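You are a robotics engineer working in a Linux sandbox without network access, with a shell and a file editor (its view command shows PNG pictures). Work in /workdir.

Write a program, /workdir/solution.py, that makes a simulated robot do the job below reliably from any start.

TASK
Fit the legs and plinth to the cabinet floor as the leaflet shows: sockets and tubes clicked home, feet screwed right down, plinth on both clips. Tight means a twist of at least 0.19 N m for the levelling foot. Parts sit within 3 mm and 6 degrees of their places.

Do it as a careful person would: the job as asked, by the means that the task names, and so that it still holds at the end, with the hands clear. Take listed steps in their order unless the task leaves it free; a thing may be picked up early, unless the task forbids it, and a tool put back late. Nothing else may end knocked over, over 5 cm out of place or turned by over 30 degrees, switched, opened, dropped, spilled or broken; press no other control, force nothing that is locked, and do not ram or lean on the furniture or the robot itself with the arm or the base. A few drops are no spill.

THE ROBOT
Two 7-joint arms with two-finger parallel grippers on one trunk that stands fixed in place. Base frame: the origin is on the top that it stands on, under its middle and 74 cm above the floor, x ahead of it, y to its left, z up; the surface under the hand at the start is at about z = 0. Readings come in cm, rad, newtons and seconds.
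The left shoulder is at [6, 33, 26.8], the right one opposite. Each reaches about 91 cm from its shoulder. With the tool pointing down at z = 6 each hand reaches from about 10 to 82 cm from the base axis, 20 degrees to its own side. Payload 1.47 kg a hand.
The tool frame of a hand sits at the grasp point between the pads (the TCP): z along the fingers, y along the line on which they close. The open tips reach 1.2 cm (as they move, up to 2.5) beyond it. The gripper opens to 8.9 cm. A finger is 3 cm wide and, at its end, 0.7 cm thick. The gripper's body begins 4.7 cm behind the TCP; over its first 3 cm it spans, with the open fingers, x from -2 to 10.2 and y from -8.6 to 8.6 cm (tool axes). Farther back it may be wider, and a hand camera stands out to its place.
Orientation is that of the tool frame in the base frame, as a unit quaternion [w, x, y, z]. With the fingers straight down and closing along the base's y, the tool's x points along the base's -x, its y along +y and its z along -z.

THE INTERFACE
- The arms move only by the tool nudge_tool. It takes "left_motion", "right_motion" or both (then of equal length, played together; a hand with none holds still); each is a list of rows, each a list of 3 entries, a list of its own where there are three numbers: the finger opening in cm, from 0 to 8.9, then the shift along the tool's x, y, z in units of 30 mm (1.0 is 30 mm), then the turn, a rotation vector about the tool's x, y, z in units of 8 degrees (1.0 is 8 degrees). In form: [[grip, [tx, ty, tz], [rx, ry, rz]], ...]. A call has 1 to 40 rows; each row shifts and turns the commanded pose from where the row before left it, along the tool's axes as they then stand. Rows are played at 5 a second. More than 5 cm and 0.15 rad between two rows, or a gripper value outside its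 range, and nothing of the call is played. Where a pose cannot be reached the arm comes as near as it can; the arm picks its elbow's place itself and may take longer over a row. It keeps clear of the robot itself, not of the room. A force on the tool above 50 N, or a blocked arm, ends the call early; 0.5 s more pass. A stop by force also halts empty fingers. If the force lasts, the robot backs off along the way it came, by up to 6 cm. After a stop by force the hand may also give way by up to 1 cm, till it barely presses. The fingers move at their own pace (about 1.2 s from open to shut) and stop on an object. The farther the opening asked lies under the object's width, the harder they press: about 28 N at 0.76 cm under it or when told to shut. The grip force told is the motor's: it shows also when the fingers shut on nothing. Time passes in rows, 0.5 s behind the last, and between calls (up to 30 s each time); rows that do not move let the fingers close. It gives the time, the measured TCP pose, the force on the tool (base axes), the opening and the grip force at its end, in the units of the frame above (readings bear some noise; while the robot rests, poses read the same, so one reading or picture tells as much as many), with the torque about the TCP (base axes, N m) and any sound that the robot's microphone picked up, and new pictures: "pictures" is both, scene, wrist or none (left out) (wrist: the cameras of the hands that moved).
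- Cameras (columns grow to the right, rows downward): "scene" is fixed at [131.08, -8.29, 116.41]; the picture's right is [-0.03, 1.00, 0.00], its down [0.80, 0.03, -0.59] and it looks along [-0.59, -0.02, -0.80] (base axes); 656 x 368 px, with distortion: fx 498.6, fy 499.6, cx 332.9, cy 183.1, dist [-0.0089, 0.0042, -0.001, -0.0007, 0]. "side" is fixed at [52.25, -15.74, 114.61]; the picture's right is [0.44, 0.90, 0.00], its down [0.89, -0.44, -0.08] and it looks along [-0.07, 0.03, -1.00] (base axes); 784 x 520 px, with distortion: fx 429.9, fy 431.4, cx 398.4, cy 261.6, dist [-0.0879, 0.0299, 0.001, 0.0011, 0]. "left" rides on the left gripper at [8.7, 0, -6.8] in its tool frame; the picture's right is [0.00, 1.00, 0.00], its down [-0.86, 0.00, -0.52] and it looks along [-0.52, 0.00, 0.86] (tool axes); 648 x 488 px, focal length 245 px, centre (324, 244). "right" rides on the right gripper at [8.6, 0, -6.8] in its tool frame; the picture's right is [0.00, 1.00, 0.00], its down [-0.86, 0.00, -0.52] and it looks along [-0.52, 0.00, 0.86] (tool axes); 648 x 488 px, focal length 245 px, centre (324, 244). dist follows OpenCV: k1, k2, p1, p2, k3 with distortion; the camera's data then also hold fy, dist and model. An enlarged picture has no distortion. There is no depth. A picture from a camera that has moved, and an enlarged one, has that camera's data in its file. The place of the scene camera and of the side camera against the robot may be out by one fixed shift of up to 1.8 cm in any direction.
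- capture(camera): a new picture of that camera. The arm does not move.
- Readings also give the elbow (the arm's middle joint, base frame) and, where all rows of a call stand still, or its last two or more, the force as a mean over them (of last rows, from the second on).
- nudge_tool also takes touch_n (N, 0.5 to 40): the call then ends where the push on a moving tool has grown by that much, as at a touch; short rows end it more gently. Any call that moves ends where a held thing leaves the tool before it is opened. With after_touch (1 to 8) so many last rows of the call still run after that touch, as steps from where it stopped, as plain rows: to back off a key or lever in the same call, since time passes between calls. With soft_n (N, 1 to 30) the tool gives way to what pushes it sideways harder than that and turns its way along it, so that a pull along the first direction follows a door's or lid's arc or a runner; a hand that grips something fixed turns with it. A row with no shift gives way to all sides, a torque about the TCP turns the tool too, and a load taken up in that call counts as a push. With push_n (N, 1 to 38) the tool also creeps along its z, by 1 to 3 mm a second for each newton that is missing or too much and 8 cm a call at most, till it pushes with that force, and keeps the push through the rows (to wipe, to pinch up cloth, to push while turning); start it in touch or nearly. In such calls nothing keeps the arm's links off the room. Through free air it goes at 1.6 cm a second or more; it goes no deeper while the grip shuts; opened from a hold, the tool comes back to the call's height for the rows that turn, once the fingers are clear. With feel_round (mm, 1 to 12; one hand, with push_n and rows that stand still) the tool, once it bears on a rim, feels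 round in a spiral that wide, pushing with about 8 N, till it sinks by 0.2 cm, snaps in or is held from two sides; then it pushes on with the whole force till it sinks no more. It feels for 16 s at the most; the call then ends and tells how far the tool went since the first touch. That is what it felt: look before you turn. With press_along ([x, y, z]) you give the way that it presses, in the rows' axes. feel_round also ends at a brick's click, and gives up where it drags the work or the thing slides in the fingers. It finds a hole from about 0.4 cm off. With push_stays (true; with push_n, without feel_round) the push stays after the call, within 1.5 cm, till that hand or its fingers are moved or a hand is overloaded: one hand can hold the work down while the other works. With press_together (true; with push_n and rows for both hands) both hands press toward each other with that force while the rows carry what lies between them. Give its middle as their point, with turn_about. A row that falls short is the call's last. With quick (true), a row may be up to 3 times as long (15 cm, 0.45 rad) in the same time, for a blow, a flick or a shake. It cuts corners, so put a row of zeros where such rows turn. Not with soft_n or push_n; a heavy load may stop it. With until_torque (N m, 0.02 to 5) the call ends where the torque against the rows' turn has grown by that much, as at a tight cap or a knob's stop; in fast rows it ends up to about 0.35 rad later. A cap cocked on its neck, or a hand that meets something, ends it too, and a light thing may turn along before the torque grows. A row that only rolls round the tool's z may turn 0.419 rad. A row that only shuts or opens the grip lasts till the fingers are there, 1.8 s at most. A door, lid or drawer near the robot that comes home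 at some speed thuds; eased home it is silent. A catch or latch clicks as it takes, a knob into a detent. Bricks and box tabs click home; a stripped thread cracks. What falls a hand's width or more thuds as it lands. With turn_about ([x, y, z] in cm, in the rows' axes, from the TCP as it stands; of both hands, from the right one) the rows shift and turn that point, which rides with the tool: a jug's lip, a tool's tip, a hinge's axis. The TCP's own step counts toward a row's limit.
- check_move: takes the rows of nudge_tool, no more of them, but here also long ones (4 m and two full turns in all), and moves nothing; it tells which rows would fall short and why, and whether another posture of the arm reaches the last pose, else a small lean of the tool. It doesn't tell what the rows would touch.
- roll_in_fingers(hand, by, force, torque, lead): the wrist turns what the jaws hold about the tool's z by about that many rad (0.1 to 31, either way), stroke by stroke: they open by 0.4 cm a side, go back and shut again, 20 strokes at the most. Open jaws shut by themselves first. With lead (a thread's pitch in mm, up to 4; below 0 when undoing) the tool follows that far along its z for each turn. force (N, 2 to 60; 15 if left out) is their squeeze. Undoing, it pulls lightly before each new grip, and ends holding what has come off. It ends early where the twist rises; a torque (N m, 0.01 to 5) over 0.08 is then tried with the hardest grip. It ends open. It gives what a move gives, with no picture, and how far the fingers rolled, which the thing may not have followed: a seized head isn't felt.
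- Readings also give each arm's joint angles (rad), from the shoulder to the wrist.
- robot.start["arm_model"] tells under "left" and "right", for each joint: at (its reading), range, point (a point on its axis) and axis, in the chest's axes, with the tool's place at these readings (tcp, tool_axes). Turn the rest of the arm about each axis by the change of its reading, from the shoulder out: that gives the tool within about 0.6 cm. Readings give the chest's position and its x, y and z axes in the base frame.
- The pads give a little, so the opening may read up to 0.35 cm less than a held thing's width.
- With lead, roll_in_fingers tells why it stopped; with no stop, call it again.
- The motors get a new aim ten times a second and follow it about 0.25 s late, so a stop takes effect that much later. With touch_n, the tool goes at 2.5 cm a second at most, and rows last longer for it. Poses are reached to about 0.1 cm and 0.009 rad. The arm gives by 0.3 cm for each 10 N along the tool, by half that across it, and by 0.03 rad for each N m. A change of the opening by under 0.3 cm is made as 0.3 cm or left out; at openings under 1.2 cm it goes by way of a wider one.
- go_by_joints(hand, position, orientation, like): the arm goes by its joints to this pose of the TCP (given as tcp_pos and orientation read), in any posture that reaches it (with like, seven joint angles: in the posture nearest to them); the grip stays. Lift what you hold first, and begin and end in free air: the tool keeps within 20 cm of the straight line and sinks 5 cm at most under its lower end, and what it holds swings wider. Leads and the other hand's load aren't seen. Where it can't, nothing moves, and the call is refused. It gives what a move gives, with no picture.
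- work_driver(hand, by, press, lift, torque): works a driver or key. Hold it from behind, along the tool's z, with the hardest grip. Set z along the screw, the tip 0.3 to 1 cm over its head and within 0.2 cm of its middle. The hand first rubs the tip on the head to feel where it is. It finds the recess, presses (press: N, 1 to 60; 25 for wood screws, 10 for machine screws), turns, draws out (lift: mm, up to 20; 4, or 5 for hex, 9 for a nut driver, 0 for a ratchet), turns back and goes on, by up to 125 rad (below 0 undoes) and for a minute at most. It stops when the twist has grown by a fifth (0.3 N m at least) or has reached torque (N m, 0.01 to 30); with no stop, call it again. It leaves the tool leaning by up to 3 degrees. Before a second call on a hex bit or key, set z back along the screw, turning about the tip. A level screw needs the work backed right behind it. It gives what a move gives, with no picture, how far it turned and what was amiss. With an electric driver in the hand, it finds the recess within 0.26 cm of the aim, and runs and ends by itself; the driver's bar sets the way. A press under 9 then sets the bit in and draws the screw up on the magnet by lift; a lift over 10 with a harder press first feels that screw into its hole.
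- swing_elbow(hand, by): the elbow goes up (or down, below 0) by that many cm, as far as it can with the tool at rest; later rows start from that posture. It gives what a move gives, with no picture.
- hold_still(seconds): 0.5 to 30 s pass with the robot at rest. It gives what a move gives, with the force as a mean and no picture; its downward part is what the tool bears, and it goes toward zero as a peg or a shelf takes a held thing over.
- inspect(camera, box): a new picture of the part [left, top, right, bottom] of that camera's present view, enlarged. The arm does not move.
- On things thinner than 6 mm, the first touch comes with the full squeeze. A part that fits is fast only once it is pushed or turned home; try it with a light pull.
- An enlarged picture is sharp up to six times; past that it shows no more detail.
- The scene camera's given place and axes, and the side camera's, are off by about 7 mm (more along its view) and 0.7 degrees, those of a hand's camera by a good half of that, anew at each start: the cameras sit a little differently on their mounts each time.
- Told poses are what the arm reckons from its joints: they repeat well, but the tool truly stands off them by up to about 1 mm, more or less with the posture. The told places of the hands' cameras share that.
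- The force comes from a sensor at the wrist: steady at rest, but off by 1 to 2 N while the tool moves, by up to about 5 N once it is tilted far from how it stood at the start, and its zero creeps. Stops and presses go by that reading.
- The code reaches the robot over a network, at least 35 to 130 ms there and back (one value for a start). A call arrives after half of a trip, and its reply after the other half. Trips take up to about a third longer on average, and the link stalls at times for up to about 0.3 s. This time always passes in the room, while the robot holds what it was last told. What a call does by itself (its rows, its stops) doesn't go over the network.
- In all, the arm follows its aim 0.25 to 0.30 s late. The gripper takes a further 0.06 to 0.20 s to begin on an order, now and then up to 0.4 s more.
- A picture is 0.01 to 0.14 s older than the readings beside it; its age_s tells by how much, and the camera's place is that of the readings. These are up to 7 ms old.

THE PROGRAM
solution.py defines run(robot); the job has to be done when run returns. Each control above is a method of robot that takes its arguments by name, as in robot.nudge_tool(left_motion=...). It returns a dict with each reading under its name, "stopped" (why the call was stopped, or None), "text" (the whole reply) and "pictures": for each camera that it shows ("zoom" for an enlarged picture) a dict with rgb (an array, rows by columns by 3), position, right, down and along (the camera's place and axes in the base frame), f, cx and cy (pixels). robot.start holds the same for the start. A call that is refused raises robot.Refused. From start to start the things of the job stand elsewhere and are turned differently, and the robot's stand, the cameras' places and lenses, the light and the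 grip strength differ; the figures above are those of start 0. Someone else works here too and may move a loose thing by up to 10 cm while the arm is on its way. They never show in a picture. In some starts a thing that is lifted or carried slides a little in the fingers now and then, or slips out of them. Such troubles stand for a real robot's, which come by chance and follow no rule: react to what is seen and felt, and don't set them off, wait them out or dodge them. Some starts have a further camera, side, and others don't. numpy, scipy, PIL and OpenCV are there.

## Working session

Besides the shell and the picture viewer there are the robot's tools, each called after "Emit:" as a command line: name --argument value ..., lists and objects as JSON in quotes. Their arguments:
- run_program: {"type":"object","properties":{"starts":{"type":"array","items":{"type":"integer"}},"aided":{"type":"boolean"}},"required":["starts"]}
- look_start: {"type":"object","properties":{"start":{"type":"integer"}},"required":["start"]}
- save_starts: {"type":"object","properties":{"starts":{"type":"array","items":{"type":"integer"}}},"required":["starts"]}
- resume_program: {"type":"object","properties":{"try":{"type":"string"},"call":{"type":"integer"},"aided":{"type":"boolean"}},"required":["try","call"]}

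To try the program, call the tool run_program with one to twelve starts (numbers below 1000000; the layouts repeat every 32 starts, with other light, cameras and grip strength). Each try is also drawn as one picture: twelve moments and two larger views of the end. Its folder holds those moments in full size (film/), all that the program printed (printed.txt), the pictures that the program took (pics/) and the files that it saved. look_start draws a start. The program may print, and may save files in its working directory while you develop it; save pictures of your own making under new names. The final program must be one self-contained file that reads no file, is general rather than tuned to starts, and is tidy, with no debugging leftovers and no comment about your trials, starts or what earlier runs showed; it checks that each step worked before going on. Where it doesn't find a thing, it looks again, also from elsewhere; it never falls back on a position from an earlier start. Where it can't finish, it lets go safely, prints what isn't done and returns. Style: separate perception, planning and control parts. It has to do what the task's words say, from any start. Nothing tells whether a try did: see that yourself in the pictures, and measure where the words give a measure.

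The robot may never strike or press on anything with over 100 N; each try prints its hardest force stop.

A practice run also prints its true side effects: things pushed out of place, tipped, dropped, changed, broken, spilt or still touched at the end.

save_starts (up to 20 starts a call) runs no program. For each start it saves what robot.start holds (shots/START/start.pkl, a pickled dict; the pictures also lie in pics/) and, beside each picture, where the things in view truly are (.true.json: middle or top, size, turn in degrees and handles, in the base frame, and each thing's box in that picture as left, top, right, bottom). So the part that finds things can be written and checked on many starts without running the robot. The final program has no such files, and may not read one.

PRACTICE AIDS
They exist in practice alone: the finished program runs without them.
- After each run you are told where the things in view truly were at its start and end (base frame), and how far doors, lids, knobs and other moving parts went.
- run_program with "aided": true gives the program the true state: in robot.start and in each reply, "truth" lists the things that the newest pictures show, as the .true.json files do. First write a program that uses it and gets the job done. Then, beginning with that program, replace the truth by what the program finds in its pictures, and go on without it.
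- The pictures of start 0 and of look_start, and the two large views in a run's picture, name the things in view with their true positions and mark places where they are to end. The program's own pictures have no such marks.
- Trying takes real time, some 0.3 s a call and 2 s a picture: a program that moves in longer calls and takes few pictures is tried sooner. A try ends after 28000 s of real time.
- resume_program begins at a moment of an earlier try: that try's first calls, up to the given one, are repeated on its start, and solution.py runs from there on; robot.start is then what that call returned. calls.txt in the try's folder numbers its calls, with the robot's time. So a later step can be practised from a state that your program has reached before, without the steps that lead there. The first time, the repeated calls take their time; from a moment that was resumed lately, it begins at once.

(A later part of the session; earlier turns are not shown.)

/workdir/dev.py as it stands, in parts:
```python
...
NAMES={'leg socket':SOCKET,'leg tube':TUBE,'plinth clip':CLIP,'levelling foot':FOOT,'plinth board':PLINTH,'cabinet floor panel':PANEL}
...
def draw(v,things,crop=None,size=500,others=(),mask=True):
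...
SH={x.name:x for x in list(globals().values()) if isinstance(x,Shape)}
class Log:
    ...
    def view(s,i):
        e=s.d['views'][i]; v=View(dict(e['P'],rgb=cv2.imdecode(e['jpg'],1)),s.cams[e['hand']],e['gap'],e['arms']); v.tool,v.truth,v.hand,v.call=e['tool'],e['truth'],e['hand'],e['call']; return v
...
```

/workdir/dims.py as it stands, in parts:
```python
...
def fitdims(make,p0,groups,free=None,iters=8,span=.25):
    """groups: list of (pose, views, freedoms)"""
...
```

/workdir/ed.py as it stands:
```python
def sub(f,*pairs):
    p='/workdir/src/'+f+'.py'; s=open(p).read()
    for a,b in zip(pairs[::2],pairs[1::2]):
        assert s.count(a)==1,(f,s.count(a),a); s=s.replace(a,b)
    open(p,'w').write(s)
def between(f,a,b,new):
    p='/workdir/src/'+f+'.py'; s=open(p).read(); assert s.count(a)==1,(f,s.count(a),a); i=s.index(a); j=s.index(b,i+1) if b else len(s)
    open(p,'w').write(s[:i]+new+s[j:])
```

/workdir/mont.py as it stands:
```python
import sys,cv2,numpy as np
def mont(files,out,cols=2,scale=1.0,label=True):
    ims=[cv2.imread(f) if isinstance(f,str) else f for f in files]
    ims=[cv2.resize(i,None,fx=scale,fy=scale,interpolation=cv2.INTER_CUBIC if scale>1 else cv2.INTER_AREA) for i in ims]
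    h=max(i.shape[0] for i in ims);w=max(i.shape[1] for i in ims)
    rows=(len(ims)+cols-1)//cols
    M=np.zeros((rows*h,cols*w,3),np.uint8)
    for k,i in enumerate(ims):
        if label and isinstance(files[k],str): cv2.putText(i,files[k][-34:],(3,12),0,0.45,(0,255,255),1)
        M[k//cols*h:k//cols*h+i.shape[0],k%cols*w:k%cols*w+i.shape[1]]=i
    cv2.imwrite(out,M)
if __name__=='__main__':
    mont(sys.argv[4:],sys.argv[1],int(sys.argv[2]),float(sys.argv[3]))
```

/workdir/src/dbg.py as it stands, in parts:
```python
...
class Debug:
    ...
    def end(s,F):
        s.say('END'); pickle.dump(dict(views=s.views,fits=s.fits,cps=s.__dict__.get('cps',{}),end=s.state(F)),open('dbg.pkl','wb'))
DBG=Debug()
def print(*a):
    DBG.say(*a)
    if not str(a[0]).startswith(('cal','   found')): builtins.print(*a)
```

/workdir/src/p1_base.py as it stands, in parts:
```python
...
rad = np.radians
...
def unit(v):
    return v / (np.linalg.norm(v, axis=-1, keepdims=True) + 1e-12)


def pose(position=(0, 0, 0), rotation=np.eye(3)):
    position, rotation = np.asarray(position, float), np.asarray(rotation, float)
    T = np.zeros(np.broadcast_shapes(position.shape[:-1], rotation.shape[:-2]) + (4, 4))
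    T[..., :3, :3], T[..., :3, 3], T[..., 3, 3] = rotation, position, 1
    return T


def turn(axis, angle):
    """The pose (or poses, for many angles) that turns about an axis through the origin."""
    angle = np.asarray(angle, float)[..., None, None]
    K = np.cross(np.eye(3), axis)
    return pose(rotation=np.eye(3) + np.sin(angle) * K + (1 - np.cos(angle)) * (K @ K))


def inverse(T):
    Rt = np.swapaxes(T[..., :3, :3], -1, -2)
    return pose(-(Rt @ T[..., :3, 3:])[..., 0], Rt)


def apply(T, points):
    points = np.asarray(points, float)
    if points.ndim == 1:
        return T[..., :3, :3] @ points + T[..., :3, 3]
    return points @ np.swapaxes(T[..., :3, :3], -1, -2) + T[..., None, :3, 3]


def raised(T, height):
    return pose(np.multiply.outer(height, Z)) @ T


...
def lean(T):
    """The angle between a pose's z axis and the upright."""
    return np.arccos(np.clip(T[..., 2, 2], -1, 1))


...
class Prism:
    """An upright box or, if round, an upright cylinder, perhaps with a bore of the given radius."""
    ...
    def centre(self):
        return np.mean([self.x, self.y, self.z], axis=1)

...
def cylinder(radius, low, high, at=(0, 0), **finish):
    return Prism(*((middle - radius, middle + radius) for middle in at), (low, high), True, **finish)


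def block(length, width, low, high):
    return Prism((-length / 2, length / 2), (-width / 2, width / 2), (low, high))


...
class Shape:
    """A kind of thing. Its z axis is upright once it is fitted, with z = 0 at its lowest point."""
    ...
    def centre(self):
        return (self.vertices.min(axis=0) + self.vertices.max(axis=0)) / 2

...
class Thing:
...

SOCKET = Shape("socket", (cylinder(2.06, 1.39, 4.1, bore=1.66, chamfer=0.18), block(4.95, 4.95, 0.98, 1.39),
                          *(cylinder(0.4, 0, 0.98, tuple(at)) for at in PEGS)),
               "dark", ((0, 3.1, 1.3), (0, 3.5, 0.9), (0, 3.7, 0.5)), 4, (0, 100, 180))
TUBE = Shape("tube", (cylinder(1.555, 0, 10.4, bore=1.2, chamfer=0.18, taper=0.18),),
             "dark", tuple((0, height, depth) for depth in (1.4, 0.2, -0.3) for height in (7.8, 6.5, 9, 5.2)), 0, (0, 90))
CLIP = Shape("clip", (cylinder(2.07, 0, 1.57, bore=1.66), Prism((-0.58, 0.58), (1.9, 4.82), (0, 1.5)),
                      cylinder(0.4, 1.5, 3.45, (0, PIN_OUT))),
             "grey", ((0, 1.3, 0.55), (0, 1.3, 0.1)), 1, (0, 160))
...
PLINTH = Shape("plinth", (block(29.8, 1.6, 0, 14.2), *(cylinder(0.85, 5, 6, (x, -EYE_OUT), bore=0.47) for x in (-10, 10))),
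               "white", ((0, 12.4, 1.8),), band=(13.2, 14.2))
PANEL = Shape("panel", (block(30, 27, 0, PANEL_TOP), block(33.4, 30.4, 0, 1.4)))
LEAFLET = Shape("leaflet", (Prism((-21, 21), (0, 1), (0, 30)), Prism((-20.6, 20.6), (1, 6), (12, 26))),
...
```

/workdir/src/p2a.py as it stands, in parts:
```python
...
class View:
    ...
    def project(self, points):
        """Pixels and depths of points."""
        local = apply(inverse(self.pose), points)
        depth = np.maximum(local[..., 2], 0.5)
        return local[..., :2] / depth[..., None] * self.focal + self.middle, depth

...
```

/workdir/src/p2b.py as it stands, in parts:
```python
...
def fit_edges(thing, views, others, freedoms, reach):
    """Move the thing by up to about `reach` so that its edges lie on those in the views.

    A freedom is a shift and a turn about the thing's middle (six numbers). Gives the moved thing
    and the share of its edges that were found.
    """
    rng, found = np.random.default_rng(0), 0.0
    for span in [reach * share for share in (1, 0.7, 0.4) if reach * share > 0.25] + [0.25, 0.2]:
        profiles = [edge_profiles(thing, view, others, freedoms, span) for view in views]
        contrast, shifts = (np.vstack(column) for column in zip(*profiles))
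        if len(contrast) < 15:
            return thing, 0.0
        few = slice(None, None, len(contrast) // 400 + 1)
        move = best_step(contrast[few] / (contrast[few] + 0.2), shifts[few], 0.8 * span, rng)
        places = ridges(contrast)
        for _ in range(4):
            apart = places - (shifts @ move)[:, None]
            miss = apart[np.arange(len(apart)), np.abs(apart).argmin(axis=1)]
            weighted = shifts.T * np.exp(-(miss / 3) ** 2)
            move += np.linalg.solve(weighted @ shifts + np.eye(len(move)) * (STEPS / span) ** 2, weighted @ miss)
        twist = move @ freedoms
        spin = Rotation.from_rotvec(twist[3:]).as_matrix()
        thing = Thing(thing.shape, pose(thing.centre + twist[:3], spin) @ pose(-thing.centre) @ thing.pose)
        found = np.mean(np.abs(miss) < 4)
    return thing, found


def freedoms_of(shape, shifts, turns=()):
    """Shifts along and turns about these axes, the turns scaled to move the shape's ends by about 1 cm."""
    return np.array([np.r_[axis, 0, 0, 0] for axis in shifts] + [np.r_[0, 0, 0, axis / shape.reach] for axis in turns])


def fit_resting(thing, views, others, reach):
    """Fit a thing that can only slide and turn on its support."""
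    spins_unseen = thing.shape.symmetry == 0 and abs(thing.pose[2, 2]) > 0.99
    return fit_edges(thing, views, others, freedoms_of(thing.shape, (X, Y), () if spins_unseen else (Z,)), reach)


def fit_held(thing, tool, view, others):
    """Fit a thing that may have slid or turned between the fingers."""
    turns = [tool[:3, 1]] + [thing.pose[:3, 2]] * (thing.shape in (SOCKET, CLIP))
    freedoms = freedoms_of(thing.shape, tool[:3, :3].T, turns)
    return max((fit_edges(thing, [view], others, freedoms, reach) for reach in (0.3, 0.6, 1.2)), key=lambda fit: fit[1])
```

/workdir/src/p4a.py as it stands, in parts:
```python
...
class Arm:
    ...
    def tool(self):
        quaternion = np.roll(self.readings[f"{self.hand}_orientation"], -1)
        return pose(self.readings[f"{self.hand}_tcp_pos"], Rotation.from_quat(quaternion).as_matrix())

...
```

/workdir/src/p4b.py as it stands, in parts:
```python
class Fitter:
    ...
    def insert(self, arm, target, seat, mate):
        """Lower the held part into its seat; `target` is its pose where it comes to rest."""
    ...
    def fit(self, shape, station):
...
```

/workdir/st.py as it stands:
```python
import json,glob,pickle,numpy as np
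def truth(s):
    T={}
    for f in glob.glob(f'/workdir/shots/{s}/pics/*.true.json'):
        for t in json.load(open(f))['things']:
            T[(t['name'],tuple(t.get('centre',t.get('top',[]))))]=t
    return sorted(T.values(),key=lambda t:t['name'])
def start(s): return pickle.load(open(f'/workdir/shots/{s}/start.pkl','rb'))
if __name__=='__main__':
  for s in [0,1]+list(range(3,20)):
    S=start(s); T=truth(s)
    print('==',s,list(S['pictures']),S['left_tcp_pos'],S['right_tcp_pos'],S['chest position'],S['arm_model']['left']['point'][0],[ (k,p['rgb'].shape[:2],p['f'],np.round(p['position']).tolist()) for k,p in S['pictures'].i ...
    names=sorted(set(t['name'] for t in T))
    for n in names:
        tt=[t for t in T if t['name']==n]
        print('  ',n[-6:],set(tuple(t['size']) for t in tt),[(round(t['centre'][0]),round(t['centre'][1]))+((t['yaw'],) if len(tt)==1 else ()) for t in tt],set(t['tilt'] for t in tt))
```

Emit:
run_program --starts '[4,5,6,11,14,16]' --aided true

```text
start 4: the program ran to its end; ended at 107 s after 70 calls; force stops 0; side effects: none; picture: runs/012_start4/film.png
truly, at the start (base frame, cm): plinth clip middle [36.5, 17.9, 1.9], turned 53.0 degrees; plinth clip middle [26.4, 24.2, 1.9], turned 19.0 degrees; plinth board middle [76.3, -33.2, 7.5], turned 45.0 degrees; leg socket middle [30.3, 10.9, 2.1], turned 37.0 degrees; leg tube middle [72.1, -6.2, 1.5], turned 50.0 degrees; levelling foot middle [63.1, -23.2, 2.5], turned 145.0 degrees; leg socket middle [10.2, 14.1, 2.1], turned -124.0 degrees; leg tube middle [84.1, -18.3, 1.5], turned 48.0 degrees; levelling foot middle [55.0, -41.1, 2.5], turned 44.0 degrees; leg socket middle [25.2, 5.8, 2.1], turned -145.0 degrees; leg tube middle [66.4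, -16.3, 1.5], turned -92.0 degrees; levelling foot middle [51.6, -31.8, 2.5], turned 158.0 degrees; leg socket middle [15.9, -8.4, 2.1], turned -132.0 degrees; leg tube middle [72.3, -23.5, 1.5], turned -136.0 degrees; levelling foot middle [65.7, -34.2, 2.5], turned 113.0 degrees; cabinet floor panel middle [47.5, -4.1, 0.9], turned 135.0 degrees
truly, at the end (base frame, cm): plinth clip middle [36.5, 17.9, 1.9], turned 53.0 degrees; plinth clip middle [26.4, 24.2, 1.9], turned 19.0 degrees; plinth board middle [76.3, -33.2, 7.5], turned 45.0 degrees; leg socket middle [30.3, 10.9, 2.1], turned 37.0 degrees; leg tube middle [72.1, -6.2, 1.5], turned 50.0 degrees; levelling foot middle [63.1, -23.2, 2.5], turned 145.0 degrees; leg socket middle [10.2, 14.1, 2.1], turned -124.0 degrees; leg tube middle [84.1, -18.3, 1.5], turned 48.0 degrees; levelling foot middle [55.0, -41.1, 2.5], turned 44.0 degrees; leg socket middle [25.2, 5.8, 2.1], turned -145.0 degrees; leg tube middle [66.4, -16.3, 1.5], turned -92.0 degrees; levelling foot middle [51.6, -31.8, 2.5], turned 158.0 degrees; leg socket middle [15.9, -8.4, 2.1], turned -132.0 degrees; leg tube middle [72.3, -23.5, 1.5], turned -136.0 degrees; levelling foot middle [65.7, -34.2, 2.5], turned 113.0 degrees; cabinet floor panel middle [47.5, -4.1, 0.9], turned 135.0 degrees

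start 5: the program ran to its end; ended at 109 s after 72 calls; force stops 0; side effects: none; picture: runs/012_start5/film.png
truly, at the start (base frame, cm): plinth clip middle [36.0, 16.1, 1.9], turned 54.0 degrees; plinth clip middle [13.7, 22.8, 1.9], turned 8.0 degrees; plinth board middle [69.3, -40.3, 7.5], turned 45.0 degrees; leg socket middle [25.7, 5.7, 2.1], turned 33.0 degrees; leg tube middle [69.6, -18.5, 5.2], turned 127.0 degrees; levelling foot middle [34.2, -32.5, 2.5], turned -72.0 degrees; leg socket middle [22.0, 12.9, 2.1], turned 120.0 degrees; leg tube middle [76.2, -24.9, 1.5], turned 57.0 degrees; levelling foot middle [50.0, -36.1, 2.5], turned -15.0 degrees; leg socket middle [12.9, -4.2, 2.1], turned -47.0 degrees; leg tube middle [59.9, -22.7, 1.5], turned 57.0 degrees; levelling foot middle [75.0, -44.1, 2.5], turned 112.0 degrees; leg socket middle [12.3, 6.9, 2.1], turned 149.0 degrees; leg tube middle [69.2, -29.3, 1.5], turned -106.0 degrees; levelling foot middle [51.0, -48.2, 2.5], turned 18.0 degrees; cabinet floor panel middle [40.4, -11.2, 0.9], turned 135.0 degrees
truly, at the end (base frame, cm): plinth clip middle [36.0, 16.1, 1.9], turned 54.0 degrees; plinth clip middle [13.7, 22.8, 1.9], turned 8.0 degrees; plinth board middle [69.3, -40.3, 7.5], turned 45.0 degrees; leg socket middle [25.7, 5.7, 2.1], turned 33.0 degrees; leg tube middle [69.6, -18.5, 5.2], turned 127.0 degrees; levelling foot middle [34.2, -32.5, 2.5], turned -72.0 degrees; leg socket middle [22.0, 12.9, 2.1], turned 120.0 degrees; leg tube middle [76.2, -24.9, 1.5], turned 57.0 degrees; levelling foot middle [50.0, -36.1, 2.5], turned -15.0 degrees; leg socket middle [12.9, -4.2, 2.1], turned -47.0 degrees; leg tube middle [59.9, -22.7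, 1.5], turned 57.0 degrees; levelling foot middle [75.0, -44.1, 2.5], turned 112.0 degrees; leg socket middle [12.3, 6.9, 2.1], turned 149.0 degrees; leg tube middle [69.2, -29.3, 1.5], turned -106.0 degrees; levelling foot middle [51.0, -48.2, 2.5], turned 18.0 degrees; cabinet floor panel middle [40.4, -11.2, 0.9], turned 135.0 degrees

start 6: the program ran to its end; ended at 111 s after 71 calls; force stops 0; side effects: none; picture: runs/012_start6/film.png
truly, at the start (base frame, cm): plinth clip middle [37.4, 18.1, 1.9], turned 37.0 degrees; plinth clip middle [23.5, 25.3, 1.9], turned 58.0 degrees; plinth board middle [72.8, -36.7, 7.5], turned 45.0 degrees; leg socket middle [26.5, 15.2, 2.1], turned 137.0 degrees; leg tube middle [67.4, -11.3, 1.5], turned 58.0 degrees; levelling foot middle [42.9, -32.9, 2.5], turned -66.0 degrees; leg socket middle [7.4, 17.6, 2.1], turned 176.0 degrees; leg tube middle [78.0, -20.9, 1.5], turned -77.0 degrees; levelling foot middle [54.5, -30.1, 2.5], turned -115.0 degrees; leg socket middle [21.6, 6.0, 2.1], turned 106.0 degrees; leg tube middle [60.5, -22.3, 1.5], turned 171.0 degrees; levelling foot middle [51.8, -42.0, 2.5], turned 98.0 degrees; leg socket middle [18.7, 18.3, 2.1], turned -108.0 degrees; leg tube middle [73.0, -28.4, 1.5], turned -119.0 degrees; levelling foot middle [63.4, -34.9, 2.5], turned 123.0 degrees; cabinet floor panel middle [44.0, -7.6, 0.9], turned 135.0 degrees
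truly, at the end (base frame, cm): plinth clip middle [37.4, 18.1, 1.9], turned 37.0 degrees; plinth clip middle [23.5, 25.3, 1.9], turned 58.0 degrees; plinth board middle [72.8, -36.7, 7.5], turned 45.0 degrees; leg socket middle [26.5, 15.2, 2.1], turned 137.0 degrees; leg tube middle [67.4, -11.3, 1.5], turned 58.0 degrees; levelling foot middle [42.9, -32.9, 2.5], turned -66.0 degrees; leg socket middle [7.4, 17.6, 2.1], turned 176.0 degrees; leg tube middle [78.0, -20.9, 1.5], turned -77.0 degrees; levelling foot middle [54.5, -30.1, 2.5], turned -115.0 degrees; leg socket middle [21.6, 6.0, 2.1], turned 106.0 degrees; leg tube middle [60.5, -22.3, 1.5], turned 171.0 degrees; levelling foot middle [51.8, -42.0, 2.5], turned 98.0 degrees; leg socket middle [18.7, 18.3, 2.1], turned -108.0 degrees; leg tube middle [73.0, -28.4, 1.5], turned -119.0 degrees; levelling foot middle [63.4, -34.9, 2.5], turned 123.0 degrees; cabinet floor panel middle [44.0, -7.6, 0.9], turned 135.0 degrees

start 11: the program ran to its end; ended at 109 s after 71 calls; force stops 0; side effects: none; picture: runs/012_start11/film.png
truly, at the start (base frame, cm): plinth clip middle [40.5, 26.8, 1.9], turned 25.0 degrees; plinth clip middle [23.6, 34.0, 1.9], turned 169.0 degrees; plinth board middle [76.3, -33.2, 7.5], turned 45.0 degrees; leg socket middle [35.7, 12.5, 2.1], turned -154.0 degrees; leg tube middle [72.5, -5.3, 1.5], turned 115.0 degrees; levelling foot middle [58.1, -41.0, 2.5], turned -155.0 degrees; leg socket middle [24.1, 22.0, 2.1], turned -138.0 degrees; leg tube middle [74.5, -12.5, 1.5], turned -175.0 degrees; levelling foot middle [64.6, -30.4, 2.5], turned -124.0 degrees; leg socket middle [23.1, 5.0, 2.1], turned -121.0 degrees; leg tube middle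 [64.6, -15.8, 1.5], turned -120.0 degrees; levelling foot middle [61.1, -22.5, 2.5], turned 144.0 degrees; leg socket middle [21.6, 14.4, 2.1], turned 146.0 degrees; leg tube middle [73.9, -22.5, 1.5], turned 165.0 degrees; levelling foot middle [46.9, -30.8, 2.5], turned 139.0 degrees; cabinet floor panel middle [47.5, -4.1, 0.9], turned 135.0 degrees
truly, at the end (base frame, cm): plinth clip middle [40.5, 26.8, 1.9], turned 25.0 degrees; plinth clip middle [23.6, 34.0, 1.9], turned 169.0 degrees; plinth board middle [76.3, -33.2, 7.5], turned 45.0 degrees; leg socket middle [35.7, 12.5, 2.1], turned -154.0 degrees; leg tube middle [72.5, -5.3, 1.5], turned 115.0 degrees; levelling foot middle [58.1, -41.0, 2.5], turned -155.0 degrees; leg socket middle [24.1, 22.0, 2.1], turned -138.0 degrees; leg tube middle [74.5, -12.5, 1.5], turned -175.0 degrees; levelling foot middle [64.6, -30.4, 2.5], turned -124.0 degrees; leg socket middle [23.1, 5.0, 2.1], turned -121.0 degrees; leg tube middle [64.6, -15.8, 1.5], turned -120.0 degrees; levelling foot middle [61.1, -22.5, 2.5], turned 144.0 degrees; leg socket middle [21.6, 14.4, 2.1], turned 146.0 degrees; leg tube middle [73.9, -22.5, 1.5], turned 165.0 degrees; levelling foot middle [46.9, -30.8, 2.5], turned 139.0 degrees; cabinet floor panel middle [47.5, -4.1, 0.9], turned 135.0 degrees

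start 14: the program ran to its end; ended at 113 s after 72 calls; force stops 0; side effects: none; picture: runs/012_start14/film.png
truly, at the start (base frame, cm): plinth clip middle [33.6, 15.3, 1.9], turned 35.0 degrees; plinth clip middle [21.0, 27.1, 1.9], turned 172.0 degrees; plinth board middle [69.3, -40.3, 7.5], turned 45.0 degrees; leg socket middle [25.5, 7.2, 2.1], turned 139.0 degrees; leg tube middle [64.3, -14.2, 1.5], turned 42.0 degrees; levelling foot middle [26.2, -24.0, 2.5], turned 72.0 degrees; leg socket middle [18.9, 16.1, 2.1], turned 132.0 degrees; leg tube middle [73.1, -22.0, 1.5], turned -40.0 degrees; levelling foot middle [40.3, -40.7, 2.5], turned 38.0 degrees; leg socket middle [17.8, 1.4, 2.1], turned 103.0 degrees; leg tube middle [62.1, -25.5, 1.5], turned -113.0 degrees; levelling foot middle [49.5, -34.3, 2.5], turned 145.0 degrees; leg socket middle [10.2, 14.3, 2.1], turned 115.0 degrees; leg tube middle [62.2, -35.2, 1.5], turned -3.0 degrees; levelling foot middle [52.3, -44.3, 2.5], turned -175.0 degrees; cabinet floor panel middle [40.4, -11.2, 0.9], turned 135.0 degrees
truly, at the end (base frame, cm): plinth clip middle [33.6, 15.3, 1.9], turned 35.0 degrees; plinth clip middle [21.0, 27.1, 1.9], turned 172.0 degrees; plinth board middle [69.3, -40.3, 7.5], turned 45.0 degrees; leg socket middle [25.5, 7.2, 2.1], turned 139.0 degrees; leg tube middle [64.3, -14.2, 1.5], turned 42.0 degrees; levelling foot middle [26.2, -24.0, 2.5], turned 72.0 degrees; leg socket middle [18.9, 16.1, 2.1], turned 132.0 degrees; leg tube middle [73.1, -22.0, 1.5], turned -40.0 degrees; levelling foot middle [40.3, -40.7, 2.5], turned 38.0 degrees; leg socket middle [17.8, 1.4, 2.1], turned 103.0 degrees; leg tube middle [62.1, -25.5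, 1.5], turned -113.0 degrees; levelling foot middle [49.5, -34.3, 2.5], turned 145.0 degrees; leg socket middle [10.2, 14.3, 2.1], turned 115.0 degrees; leg tube middle [62.2, -35.2, 1.5], turned -3.0 degrees; levelling foot middle [52.3, -44.3, 2.5], turned -175.0 degrees; cabinet floor panel middle [40.4, -11.2, 0.9], turned 135.0 degrees

start 16: the program ran to its end; ended at 120 s after 72 calls; force stops 0; side effects: none; picture: runs/012_start16/film.png
truly, at the start (base frame, cm): plinth clip middle [33.0, 28.3, 1.9], turned 7.0 degrees; plinth clip middle [21.5, 33.0, 1.9], turned -69.0 degrees; plinth board middle [69.3, -33.2, 7.5], turned 45.0 degrees; leg socket middle [24.4, 18.9, 2.1], turned -125.0 degrees; leg tube middle [68.2, -9.5, 1.5], turned 146.0 degrees; levelling foot middle [53.3, -22.1, 2.5], turned 133.0 degrees; leg socket middle [8.4, 21.2, 2.1], turned -76.0 degrees; leg tube middle [75.5, -19.0, 1.5], turned 169.0 degrees; levelling foot middle [58.9, -28.5, 2.5], turned -133.0 degrees; leg socket middle [19.6, 9.1, 2.1], turned 73.0 degrees; leg tube middle [58.0, -14.4, 1.5], turned 31.0 degrees; levelling foot middle [39.7, -30.8, 2.5], turned -56.0 degrees; leg socket middle [8.9, 8.3, 2.1], turned -29.0 degrees; leg tube middle [69.4, -23.5, 1.5], turned 9.0 degrees; levelling foot middle [46.0, -36.3, 2.5], turned 45.0 degrees; cabinet floor panel middle [40.4, -4.1, 0.9], turned 135.0 degrees
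truly, at the end (base frame, cm): plinth clip middle [33.0, 28.3, 1.9], turned 7.0 degrees; plinth clip middle [21.5, 33.0, 1.9], turned -69.0 degrees; plinth board middle [69.3, -33.2, 7.5], turned 45.0 degrees; leg socket middle [24.4, 18.9, 2.1], turned -125.0 degrees; leg tube middle [68.2, -9.5, 1.5], turned 146.0 degrees; levelling foot middle [53.3, -22.1, 2.5], turned 133.0 degrees; leg socket middle [8.4, 21.2, 2.1], turned -76.0 degrees; leg tube middle [75.5, -19.0, 1.5], turned 169.0 degrees; levelling foot middle [58.9, -28.5, 2.5], turned -133.0 degrees; leg socket middle [19.6, 9.1, 2.1], turned 73.0 degrees; leg tube middle [58.0, -14.4, 1.5], turned 31.0 degrees; levelling foot middle [39.7, -30.8, 2.5], turned -56.0 degrees; leg socket middle [8.9, 8.3, 2.1], turned -29.0 degrees; leg tube middle [69.4, -23.5, 1.5], turned 9.0 degrees; levelling foot middle [46.0, -36.3, 2.5], turned 45.0 degrees; cabinet floor panel middle [40.4, -4.1, 0.9], turned 135.0 degrees
```

```bash
cd /workdir && grep -h "world\|found" runs/012*/dbg.txt | cut -c1-80 | tr '\n' ';'; cat > tmp/a.py <<'E'
exec(open('/workdir/dev.py').read())
FLIP=pose(2*TUBE.centre)@turn(X,np.pi)
ims=[]
for s in (4,5,6,11,14,16):
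    L=Log('012_start%d'%s); T=[Thing(SH[a],b) for a,b in L.d['end']['things']]; tubes=[t for t in T if t.shape is TUBE]; n=len(L.d['views'])
    for k,t in enumerate(tubes):
        V=[L.view(n-12+k+4*j) for j in range(3)]; O=[o for o in T if o is not t]
        tr=min([x for x in st.truth(s) if 'tube' in x['name']],key=lambda x:np.linalg.norm(x['centre']-t.centre))
        if tr['tilt']>45 and t.pose[:2,2]@[np.cos(rad(tr['yaw'])),np.sin(rad(tr['yaw']))]>0: t.pose=t.pose@FLIP
        r=[[fit_resting(Thing(TUBE,t.pose@F),[v],O,.4) for F in (np.eye(4),FLIP)] for v in V]
        print(s,t.centre[:2],tr['tilt'],np.array([[x[1] for x in y] for y in r]).ravel(), np.array([y[0][1]-y[1][1] for y in r]))
        if k<1: ims+=[draw(v,[y[0][0]],y[0][0],500,O) for v,y in zip(V[:1],r)]
mont(ims,'tmp/m.png',3,1)
E
python3 tmp/a.py
```

```text
55 t68    found socket [24.1 22.   2.1] 0 0.68;55 t68    found socket [35.7 12.6  2.1] 0 0.68;55 t68    found socket [23.1  5.   2.1] 0 0.68;55 t68 world 15 missing [] views 29;56 t70    found socket [18.8 16.1  2. ] 0 0.66;56 t70    found socket [10.1 14.3  2. ] 0 0.65;56 t70 world 15 missing [] views 29;56 t76    found socket [8.8 8.2 2.1] 0 0.66;56 t76    found socket [ 8.4 21.2  2. ] 0 0.66;56 t76 world 15 missing [] views 29;54 t66    found socket [30.3 10.9  2. ] 0 0.69;54 t66    found socket [25.2  5.8  2. ] 0 0.68;54 t66    found socket [10.2 14.1  2.1] 0 0.67;54 t66    found socket [15.9 -8.4  2. ] 0 0.63;54 t66 world 15 missing [] views 29;56 t67    found socket [12.3  7.   2.1] 0 0.69;56 t67 world 15 missing [] views 29;55 t68    found tube [ 67.2 -11.3   1.5] 90 0.69;55 t68    found socket [21.6  5.9  2. ] 0 0.68;55 t68    found socket [26.5 15.1  2.1] 0 0.67;55 t68    found socket [18.7 18.2  2. ] 0 0.62;55 t68    found socket [ 7.4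 17.5  2. ] 0 0.58;55 t68 world 15 missing [] views 29;4 [72.07 -6.17] 90 [0.85 0.82 0.82 0.73 0.92 0.87] [0.03 0.09 0.06]
4 [ 84.16 -18.27] 90 [0.74 0.76 0.8  0.95 0.63 0.89] [-0.02 -0.15 -0.25]
4 [ 72.32 -23.48] 90 [0.93 0.78 0.88 0.8  0.92 0.88] [0.15 0.08 0.04]
4 [ 66.32 -16.28] 90 [0.78 0.7  0.92 0.88 0.86 0.71] [0.07 0.04 0.15]
5 [ 69.23 -29.32] 90 [0.93 0.63 0.94 0.83 0.9  0.78] [0.3  0.11 0.12]
5 [ 76.05 -24.79] 90 [0.73 0.83 0.74 0.89 0.92 0.98] [-0.1  -0.15 -0.06]
5 [ 59.75 -22.69] 90 [0.91 0.81 0.89 0.69 0.96 0.8 ] [0.1  0.2  0.16]
5 [ 69.56 -18.45] 0 [0.94 0.69 0.67 0.67 0.76 0.66] [ 0.24 -0.01  0.1 ]
6 [ 73.06 -28.38] 90 [0.85 0.77 0.94 0.82 0.93 0.82] [0.08 0.13 0.11]
6 [ 77.74 -20.95] 90 [0.85 0.75 0.93 0.84 0.95 0.83] [0.1  0.09 0.12]
6 [ 67.25 -11.26] 90 [0.96 0.75 0.82 0.73 0.95 0.84] [0.21 0.09 0.11]
6 [ 60.4  -22.24] 90 [0.95 0.84 0.89 0.8  0.95 0.86] [0.11 0.1  0.09]
11 [ 73.85 -22.51] 90 [0.85 0.87 0.9  0.83 0.92 0.69] [-0.01  0.07  0.22]
11 [ 74.48 -12.34] 90 [0.85 0.64 0.92 0.84 0.94 0.76] [0.21 0.08 0.18]
11 [72.48 -5.37] 90 [0.86 0.82 0.87 0.75 0.8  0.66] [0.03 0.12 0.15]
11 [ 64.43 -15.61] 90 [0.91 0.87 0.83 0.76 0.88 0.69] [0.04 0.07 0.19]
14 [ 73.   -22.09] 90 [0.86 0.85 0.74 0.57 0.86 0.81] [0.01 0.18 0.04]
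14 [ 62.  -25.5] 90 [0.91 0.81 0.93 0.76 0.94 0.85] [0.1  0.17 0.09]
14 [ 62.12 -35.4 ] 90 [0.95 0.85 0.92 0.83 0.78 0.7 ] [0.1  0.09 0.08]
14 [ 64.21 -14.21] 90 [0.63 0.71 0.66 0.87 0.74 0.86] [-0.08 -0.21 -0.12]
16 [68.13 -9.7 ] 90 [0.82 0.69 0.91 0.82 0.95 0.83] [0.13 0.09 0.12]
16 [ 69.23 -23.41] 90 [0.97 0.77 0.96 0.86 0.87 0.67] [0.19 0.1  0.2 ]
16 [ 57.84 -14.37] 90 [0.96 0.86 0.9  0.72 0.92 0.76] [0.1  0.18 0.17]
16 [ 75.38 -19.19] 90 [0.87 0.69 0.96 0.88 0.83 0.71] [0.19 0.08 0.12]
```

View /workdir/tmp/m.png

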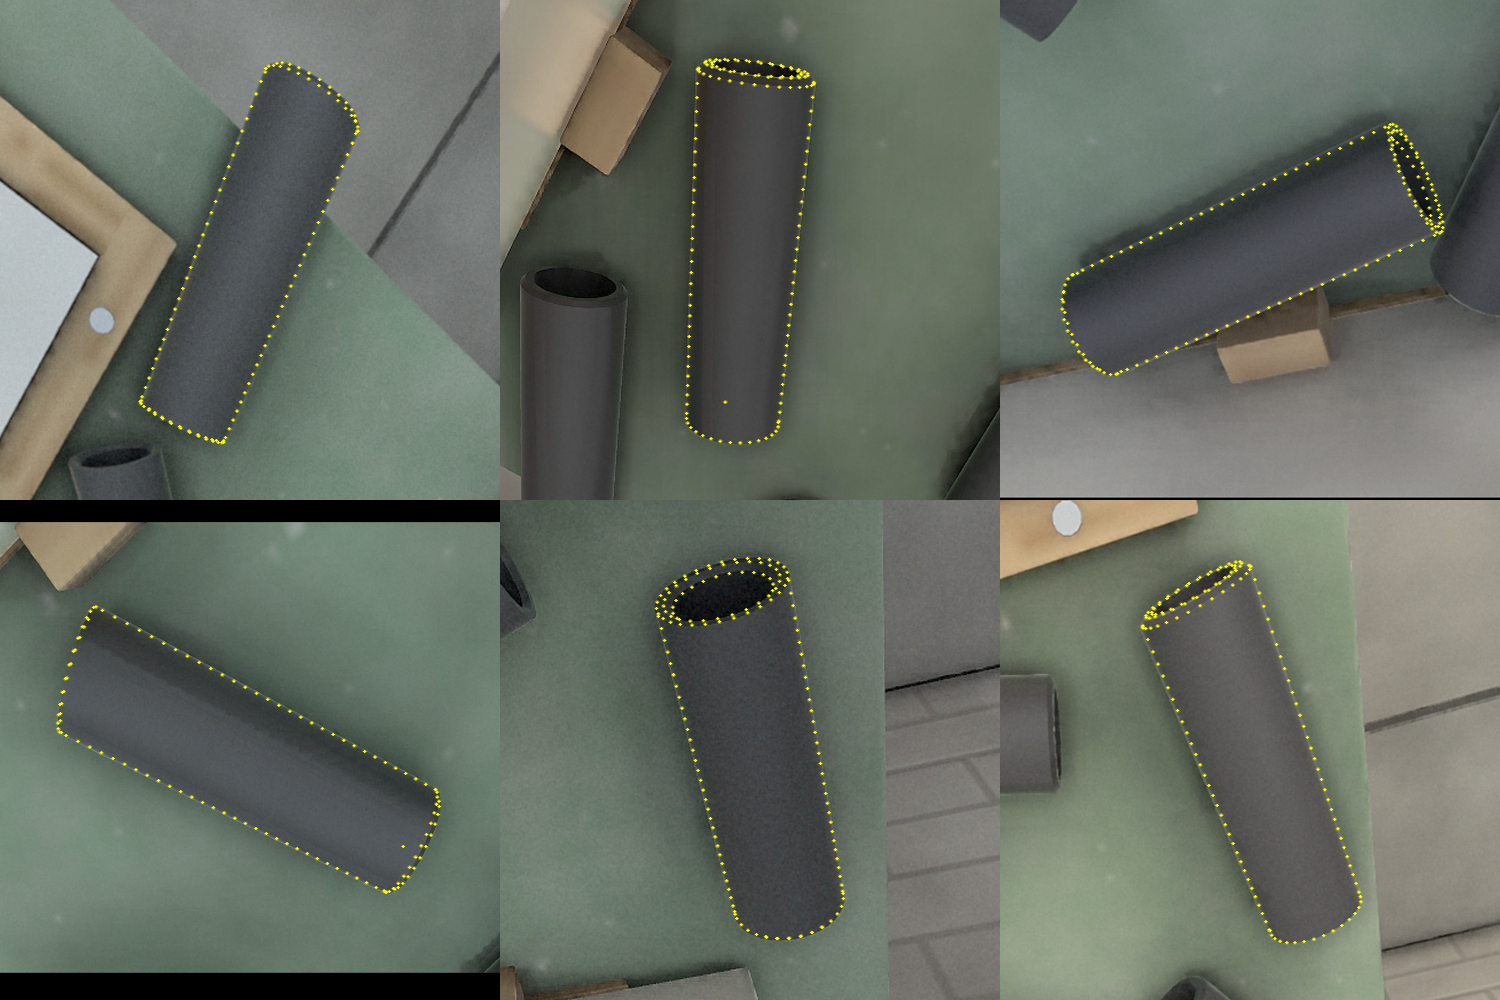

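```bash
cd /workdir && cat > tmp/a.py <<'E'
exec(open('/workdir/dev.py').read())
FLIP=pose(2*TUBE.centre)@turn(X,np.pi)
ims=[]
for s,k in ((4,1),(5,1),(14,3)):
    L=Log('012_start%d'%s); T=[Thing(SH[a],b) for a,b in L.d['end']['things']]; tubes=[t for t in T if t.shape is TUBE]; n=len(L.d['views']); t=tubes[k]
    v=L.view(n-12+k+4); O=[o for o in T if o is not t]
    b=max([fit_resting(Thing(TUBE,t.pose@F),[v],O,.4) for F in (np.eye(4),FLIP)],key=lambda x:x[1])[0]
    im=draw(v,[],b,450); uv=v.project(apply(b.pose,[[0,0,0],[0,0,10.4]]))[0]; d=unit(uv[1]-uv[0]); cv2.arrowedLine(im,(225,225),tuple((225+60*d).astype(int).tolist()),(0,0,255),2); ims.append(im)
L=Log('012_start5'); T=[Thing(SH[a],b) for a,b in L.d['end']['things']]; P=[t for t in T if t.shape is PLINTH][0]
V=[L.view(i) for i in range(len(L.d['views']))]; V=[v for v in V if v.is_wide]
V.sort(key=lambda v:np.linalg.norm(v.pose[:3,3]-P.centre))
RACK=Shape('rack',(block(32,5.4,0,.4),*[Prism((x-1.5,x+1.5),(y*.95,y*2.6),(.4,3.5)) for x in(-5,5) for y in(-1,1)]))
for v in (V[0],V[2],V[4]): ims.append(draw(v,[Thing(RACK,raised(P.pose,-.4))],Thing(RACK,P.pose),450,[P],mask=False))
mont(ims,'tmp/m.png',3,1)
E
python3 tmp/a.py
```

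```text
(no output)
```

View /workdir/tmp/m.png

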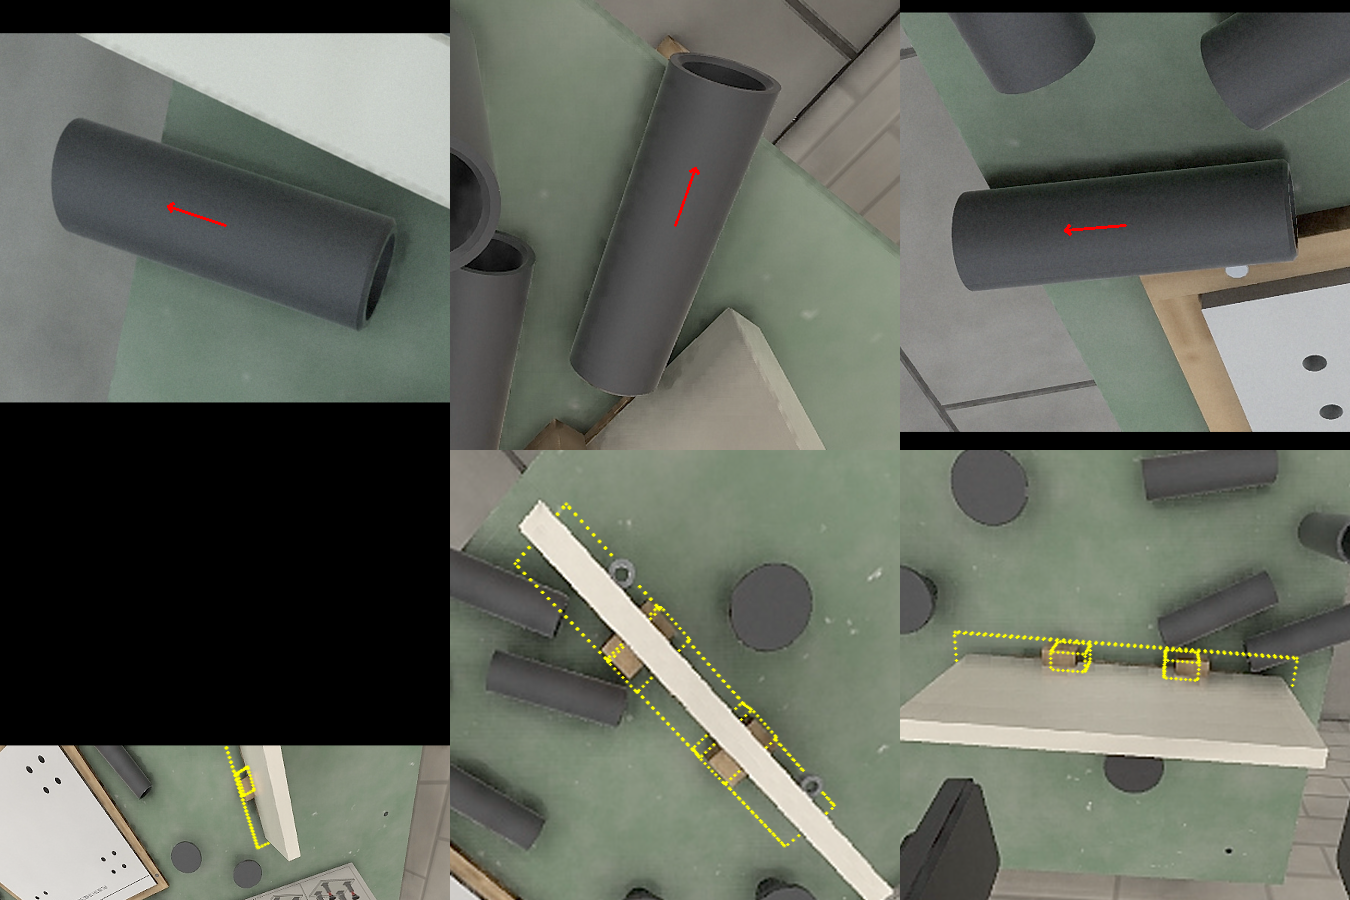

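```bash
cd /workdir && cat > tmp/a.py <<'E'
exec(open('/workdir/dims.py').read())
FLIP=pose(2*TUBE.centre)@turn(X,np.pi)
G=[];R=[]
for s in (4,5,6,16):
    L=Log('012_start%d'%s); T=[Thing(SH[a],b) for a,b in L.d['end']['things']]; tubes=[t for t in T if t.shape is TUBE]; n=len(L.d['views'])
    for k,t in enumerate(tubes[:3]):
        V=[L.view(n-12+k+4*j) for j in range(3)]; O=[o for o in T if o is not t]
        b=max([fit_resting(Thing(TUBE,t.pose@F),V,O,.4) for F in (np.eye(4),FLIP)],key=lambda x:x[1])[0]
        G.append((b.pose,V,freedoms_of(TUBE,(X,Y,Z),(Z,))))
    P=[t for t in T if t.shape is PLINTH][0]; print((inverse(L.d['end']['panels']['right'])@P.pose)[:2].ravel())
    V=[L.view(i) for i in range(n)]
    side=[v for v in V if apply(inverse(P.pose),v.pose[:3,3])[1]>3 and np.linalg.norm(v.pose[:3,3]-P.centre)<45]
    R.append((raised(P.pose,-.4),side,freedoms_of(PLINTH,(X*.1,Y*.1))))
o=fitdims(lambda r,l,b,c,t:(cylinder(r,0,l,bore=b,chamfer=c,taper=t),),[1.555,10.4,1.2,.18,.18],G,span=.15)
print([x.centre[2].round(2) for x in o])
fitdims(lambda a,b,c,h:tuple(Prism((s*a,s*b),(.9,c),(0,h)) for s in(-1,1)),[4.3,7.3,2.6,3.4],R,span=.5)
G=[]
for d in ('011_start0','011_start1','011_start13'):
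    L=Log(d)
    for i,f in enumerate(L.fits):
        if f['a'][0]=='socket' and f['tag']=='seat': v,a,b,O=L.fit(i); G.append((a.pose,[v],freedoms_of(SOCKET,(X,Y,Z*.1))))
o=fitdims(lambda r,b,c,w,z0,z1,top:(cylinder(r,z1,top,bore=b,chamfer=c),block(w,w,z0,z1)),[2.06,1.66,.18,4.95,.98,1.39,4.1],G,span=.2)
mont([draw(g[1][0],[x],x,500) for g,x in list(zip(G,o))[::4]],'tmp/m.png',3,1)
E
python3 tmp/a.py
```

```text
[ -0.     1.     0.   -39.96  -1.    -0.     0.     0.18]
[ -0.     1.     0.   -40.02  -1.    -0.     0.     0.18]
[  0.     1.     0.   -39.94  -1.     0.     0.     0.13]
[  0.     1.     0.   -39.92  -1.     0.     0.     0.23]
[1.563, 10.395, 1.211, 0.156, 0.138] found 0.73 sd [0.001, 0.001, 0.002, 0.002, 0.002]
[np.float64(1.54), np.float64(1.59), np.float64(1.58), np.float64(1.52), np.float64(1.54), np.float64(1.54), np.float64(1.57), np.float64(1.53), np.float64(1.53), np.float64(1.5), np.float64(1.56), np.float64(1.53)]
[4.509, 7.488, 2.374, 2.442] found 0.84 sd [0.004, 0.004, 0.004, 0.006]
[2.043, 1.627, 0.182, 4.963, 1.07, 1.334, 4.109] found 0.8 sd [0.004, 0.003, 0.002, 0.009, 0.026, 0.025, 0.02]
```

View /workdir/tmp/m.png

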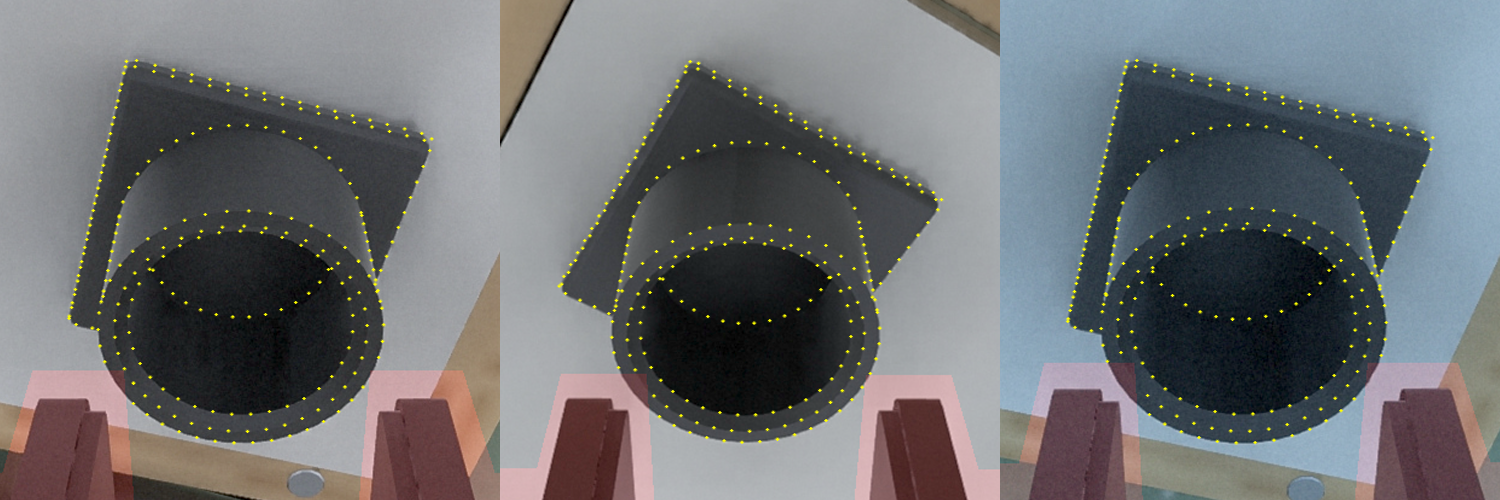

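```bash
cd /workdir && cat > tmp/e.py <<'E'
import sys; sys.path.insert(0,'/workdir')
from ed import *
sub('p1_base',"bore=1.2, chamfer=0.18, taper=0.18)","bore=1.21, chamfer=0.155, taper=0.14)",
"cylinder(2.06, 1.39, 4.1, bore=1.66, chamfer=0.18), block(4.95, 4.95, 0.98, 1.39)","cylinder(2.04, 1.5, 4.1, bore=1.62, chamfer=0.18), block(4.95, 4.95, 0.95, 1.5)","cylinder(0.4, 0, 0.98,","cylinder(0.4, 0, 0.95,",
'PANEL = Shape("panel"','RACK = Shape("rack", tuple(Prism((4.5 * side, 7.5 * side), (-2.4, 2.4), (0, 2.5)) for side in (-1, 1)))\nPANEL = Shape("panel"',
"for depth in (1.4, 0.2, -0.3) for height in (7.8, 6.5, 9, 5.2)","for depth in (1.4, 0.6, 0.3, -0.2) for height in (7.3, 6, 8.6)")
sub('p2b',"if len(contrast) < 15:","if len(contrast) < 30:")
between('p2b','def fit_held',None,'''def fit_held(thing, tool, view, others):
    """Fit a thing that may have slid or turned between the fingers; small differences are put down to noise."""
    axes, pinch = tool[:3, :3].T, tool @ pose(1.2 * Z)
    steady = fit_edges(thing, [view], others, freedoms_of(thing.shape, 0.2 * axes), 0.2)[1]
    freedoms = freedoms_of(thing.shape, axes * [[1], [0.3], [1]], [axes[1]] + [thing.pose[:3, 2]] * (thing.shape in (SOCKET, CLIP)))
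    guesses = pinch @ turn(Y, rad([0, 0, 7, -7, 15, -15, 25, -25])) @ inverse(pinch) @ thing.pose
    seen, share = max((fit_edges(Thing(thing.shape, guess), [view], others, freedoms, 1.2 if n else 0.4)
                       for n, guess in enumerate(guesses)), key=lambda fit: fit[1])
    moved = np.linalg.norm(apply(seen.pose, thing.shape.vertices) - apply(thing.pose, thing.shape.vertices), axis=1).max()
    print("   found steady %.2f free %.2f moved %.2f" % (steady, share, moved))  #DBG
    return (seen, share) if moved > 0.25 and share > steady + 0.08 else (thing, steady)


def tell_ends(tube, views, others):
    """A tube clicks in only with its tapered end. Gives its pose as it is and end for end, and how well each fits."""
    ways = [tube.pose, tube.pose @ pose(2 * TUBE.centre) @ turn(X, np.pi)]
    return ways, np.array([[fit_resting(Thing(TUBE, way), [view], others, 0.4)[1] for way in ways] for view in views])
''')
E
python3 tmp/e.py; cat > tmp/h.py <<'E'
exec(open('/workdir/dev.py').read())
for d in sys.argv[1:]:
    d,*only=d.split(':'); L=Log(d)
    for i,f in enumerate(L.fits):
        if f['tag']=='held' and (not only or f['a'][0] in only or str(i) in only):
            v,a,b,O=L.fit(i); t0=time.time()
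            with contextlib.redirect_stdout(io.StringIO()) as o: c,sh=fit_held(a,v.tool,v,O)
            x=[x for x in v.truth or [] if NAMES.get(x['name']) is a.shape]; x=min(x,key=lambda x:np.linalg.norm(x['centre']-a.centre)) if x else dict(centre=c.centre,tilt=None)
            print(d[-3:],i,a.shape.name,o.getvalue()[9:-1],'KEEP' if c is a else 'FIT',x['centre']-c.centre,x['tilt'],np.degrees(lean(c.pose)).round(1),'%.1fs'%(time.time()-t0))
E
python3 tmp/h.py 011_start0 011_start1 011_start13
```

```text
rt0 1 socket steady 0.81 free 0.81 moved 0.26 KEEP [ 0.02  0.04 -0.01] 1 0.0 0.3s
rt0 5 socket steady 0.77 free 0.78 moved 0.12 KEEP [-0.06  0.05 -0.03] 0 0.4 0.3s
rt0 9 socket steady 0.78 free 0.84 moved 0.21 KEEP [0.01 0.12 0.06] 1 0.1 0.4s
rt0 13 socket steady 0.78 free 0.83 moved 0.20 KEEP [-0.   -0.02  0.02] 0 0.1 0.3s
rt0 17 tube steady 0.88 free 0.88 moved 0.10 KEEP [-0.06 -0.07 -0.05] 0 0.2 0.2s
rt0 21 tube steady 0.16 free 0.59 moved 2.64 FIT [ 0.1  -0.06  0.42] 163 20.0 0.3s
rt0 23 tube steady 0.16 free 0.75 moved 2.67 FIT [-0.12  0.08  0.09] 162 17.3 0.3s
rt0 25 tube steady 0.18 free 0.68 moved 2.72 FIT [0.08 0.03 0.49] 162 20.0 0.2s
rt1 1 socket steady 0.73 free 0.75 moved 0.08 KEEP [ 0.04 -0.   -0.  ] 0 0.1 0.3s
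rt1 5 socket steady 0.72 free 0.79 moved 0.17 KEEP [-0.04 -0.   -0.01] 0 0.2 0.3s
rt1 9 socket steady 0.75 free 0.77 moved 0.25 KEEP [-0.02 -0.08 -0.04] 0 0.2 0.4s
rt1 13 socket steady 0.74 free 0.75 moved 0.15 KEEP [ 0.03 -0.02 -0.02] 1 0.2 0.3s
rt1 17 tube steady 0.84 free 0.86 moved 0.14 KEEP [-0.03  0.01  0.  ] 1 0.1 0.2s
rt1 21 tube steady 0.82 free 0.86 moved 0.12 KEEP [-0.05 -0.08 -0.03] 0 0.1 0.2s
rt1 25 tube steady 0.69 free 0.69 moved 0.12 KEEP [-0.01  0.01 -0.16] 179 0.2 0.2s
t13 1 socket steady 0.84 free 0.85 moved 0.12 KEEP [-0.   -0.01 -0.01] 0 0.2 0.3s
t13 5 socket steady 0.80 free 0.84 moved 0.20 KEEP [0.02 0.08 0.07] 1 0.3 0.3s
t13 9 socket steady 0.75 free 0.81 moved 0.19 KEEP [-0.03  0.   -0.04] 0 0.3 0.3s
t13 13 socket steady 0.76 free 0.79 moved 0.12 KEEP [0.03 0.06 0.13] 0 0.3 0.3s
t13 17 tube steady 0.45 free 0.91 moved 1.42 FIT [ 0.02  0.06 -0.01] 8 8.6 0.2s
t13 19 tube steady 0.42 free 0.93 moved 1.84 FIT [-0.02  0.   -0.08] 10 11.0 0.2s
t13 21 tube steady 0.46 free 0.87 moved 2.05 FIT [-0.05  0.04 -0.  ] 11 12.2 0.2s
```

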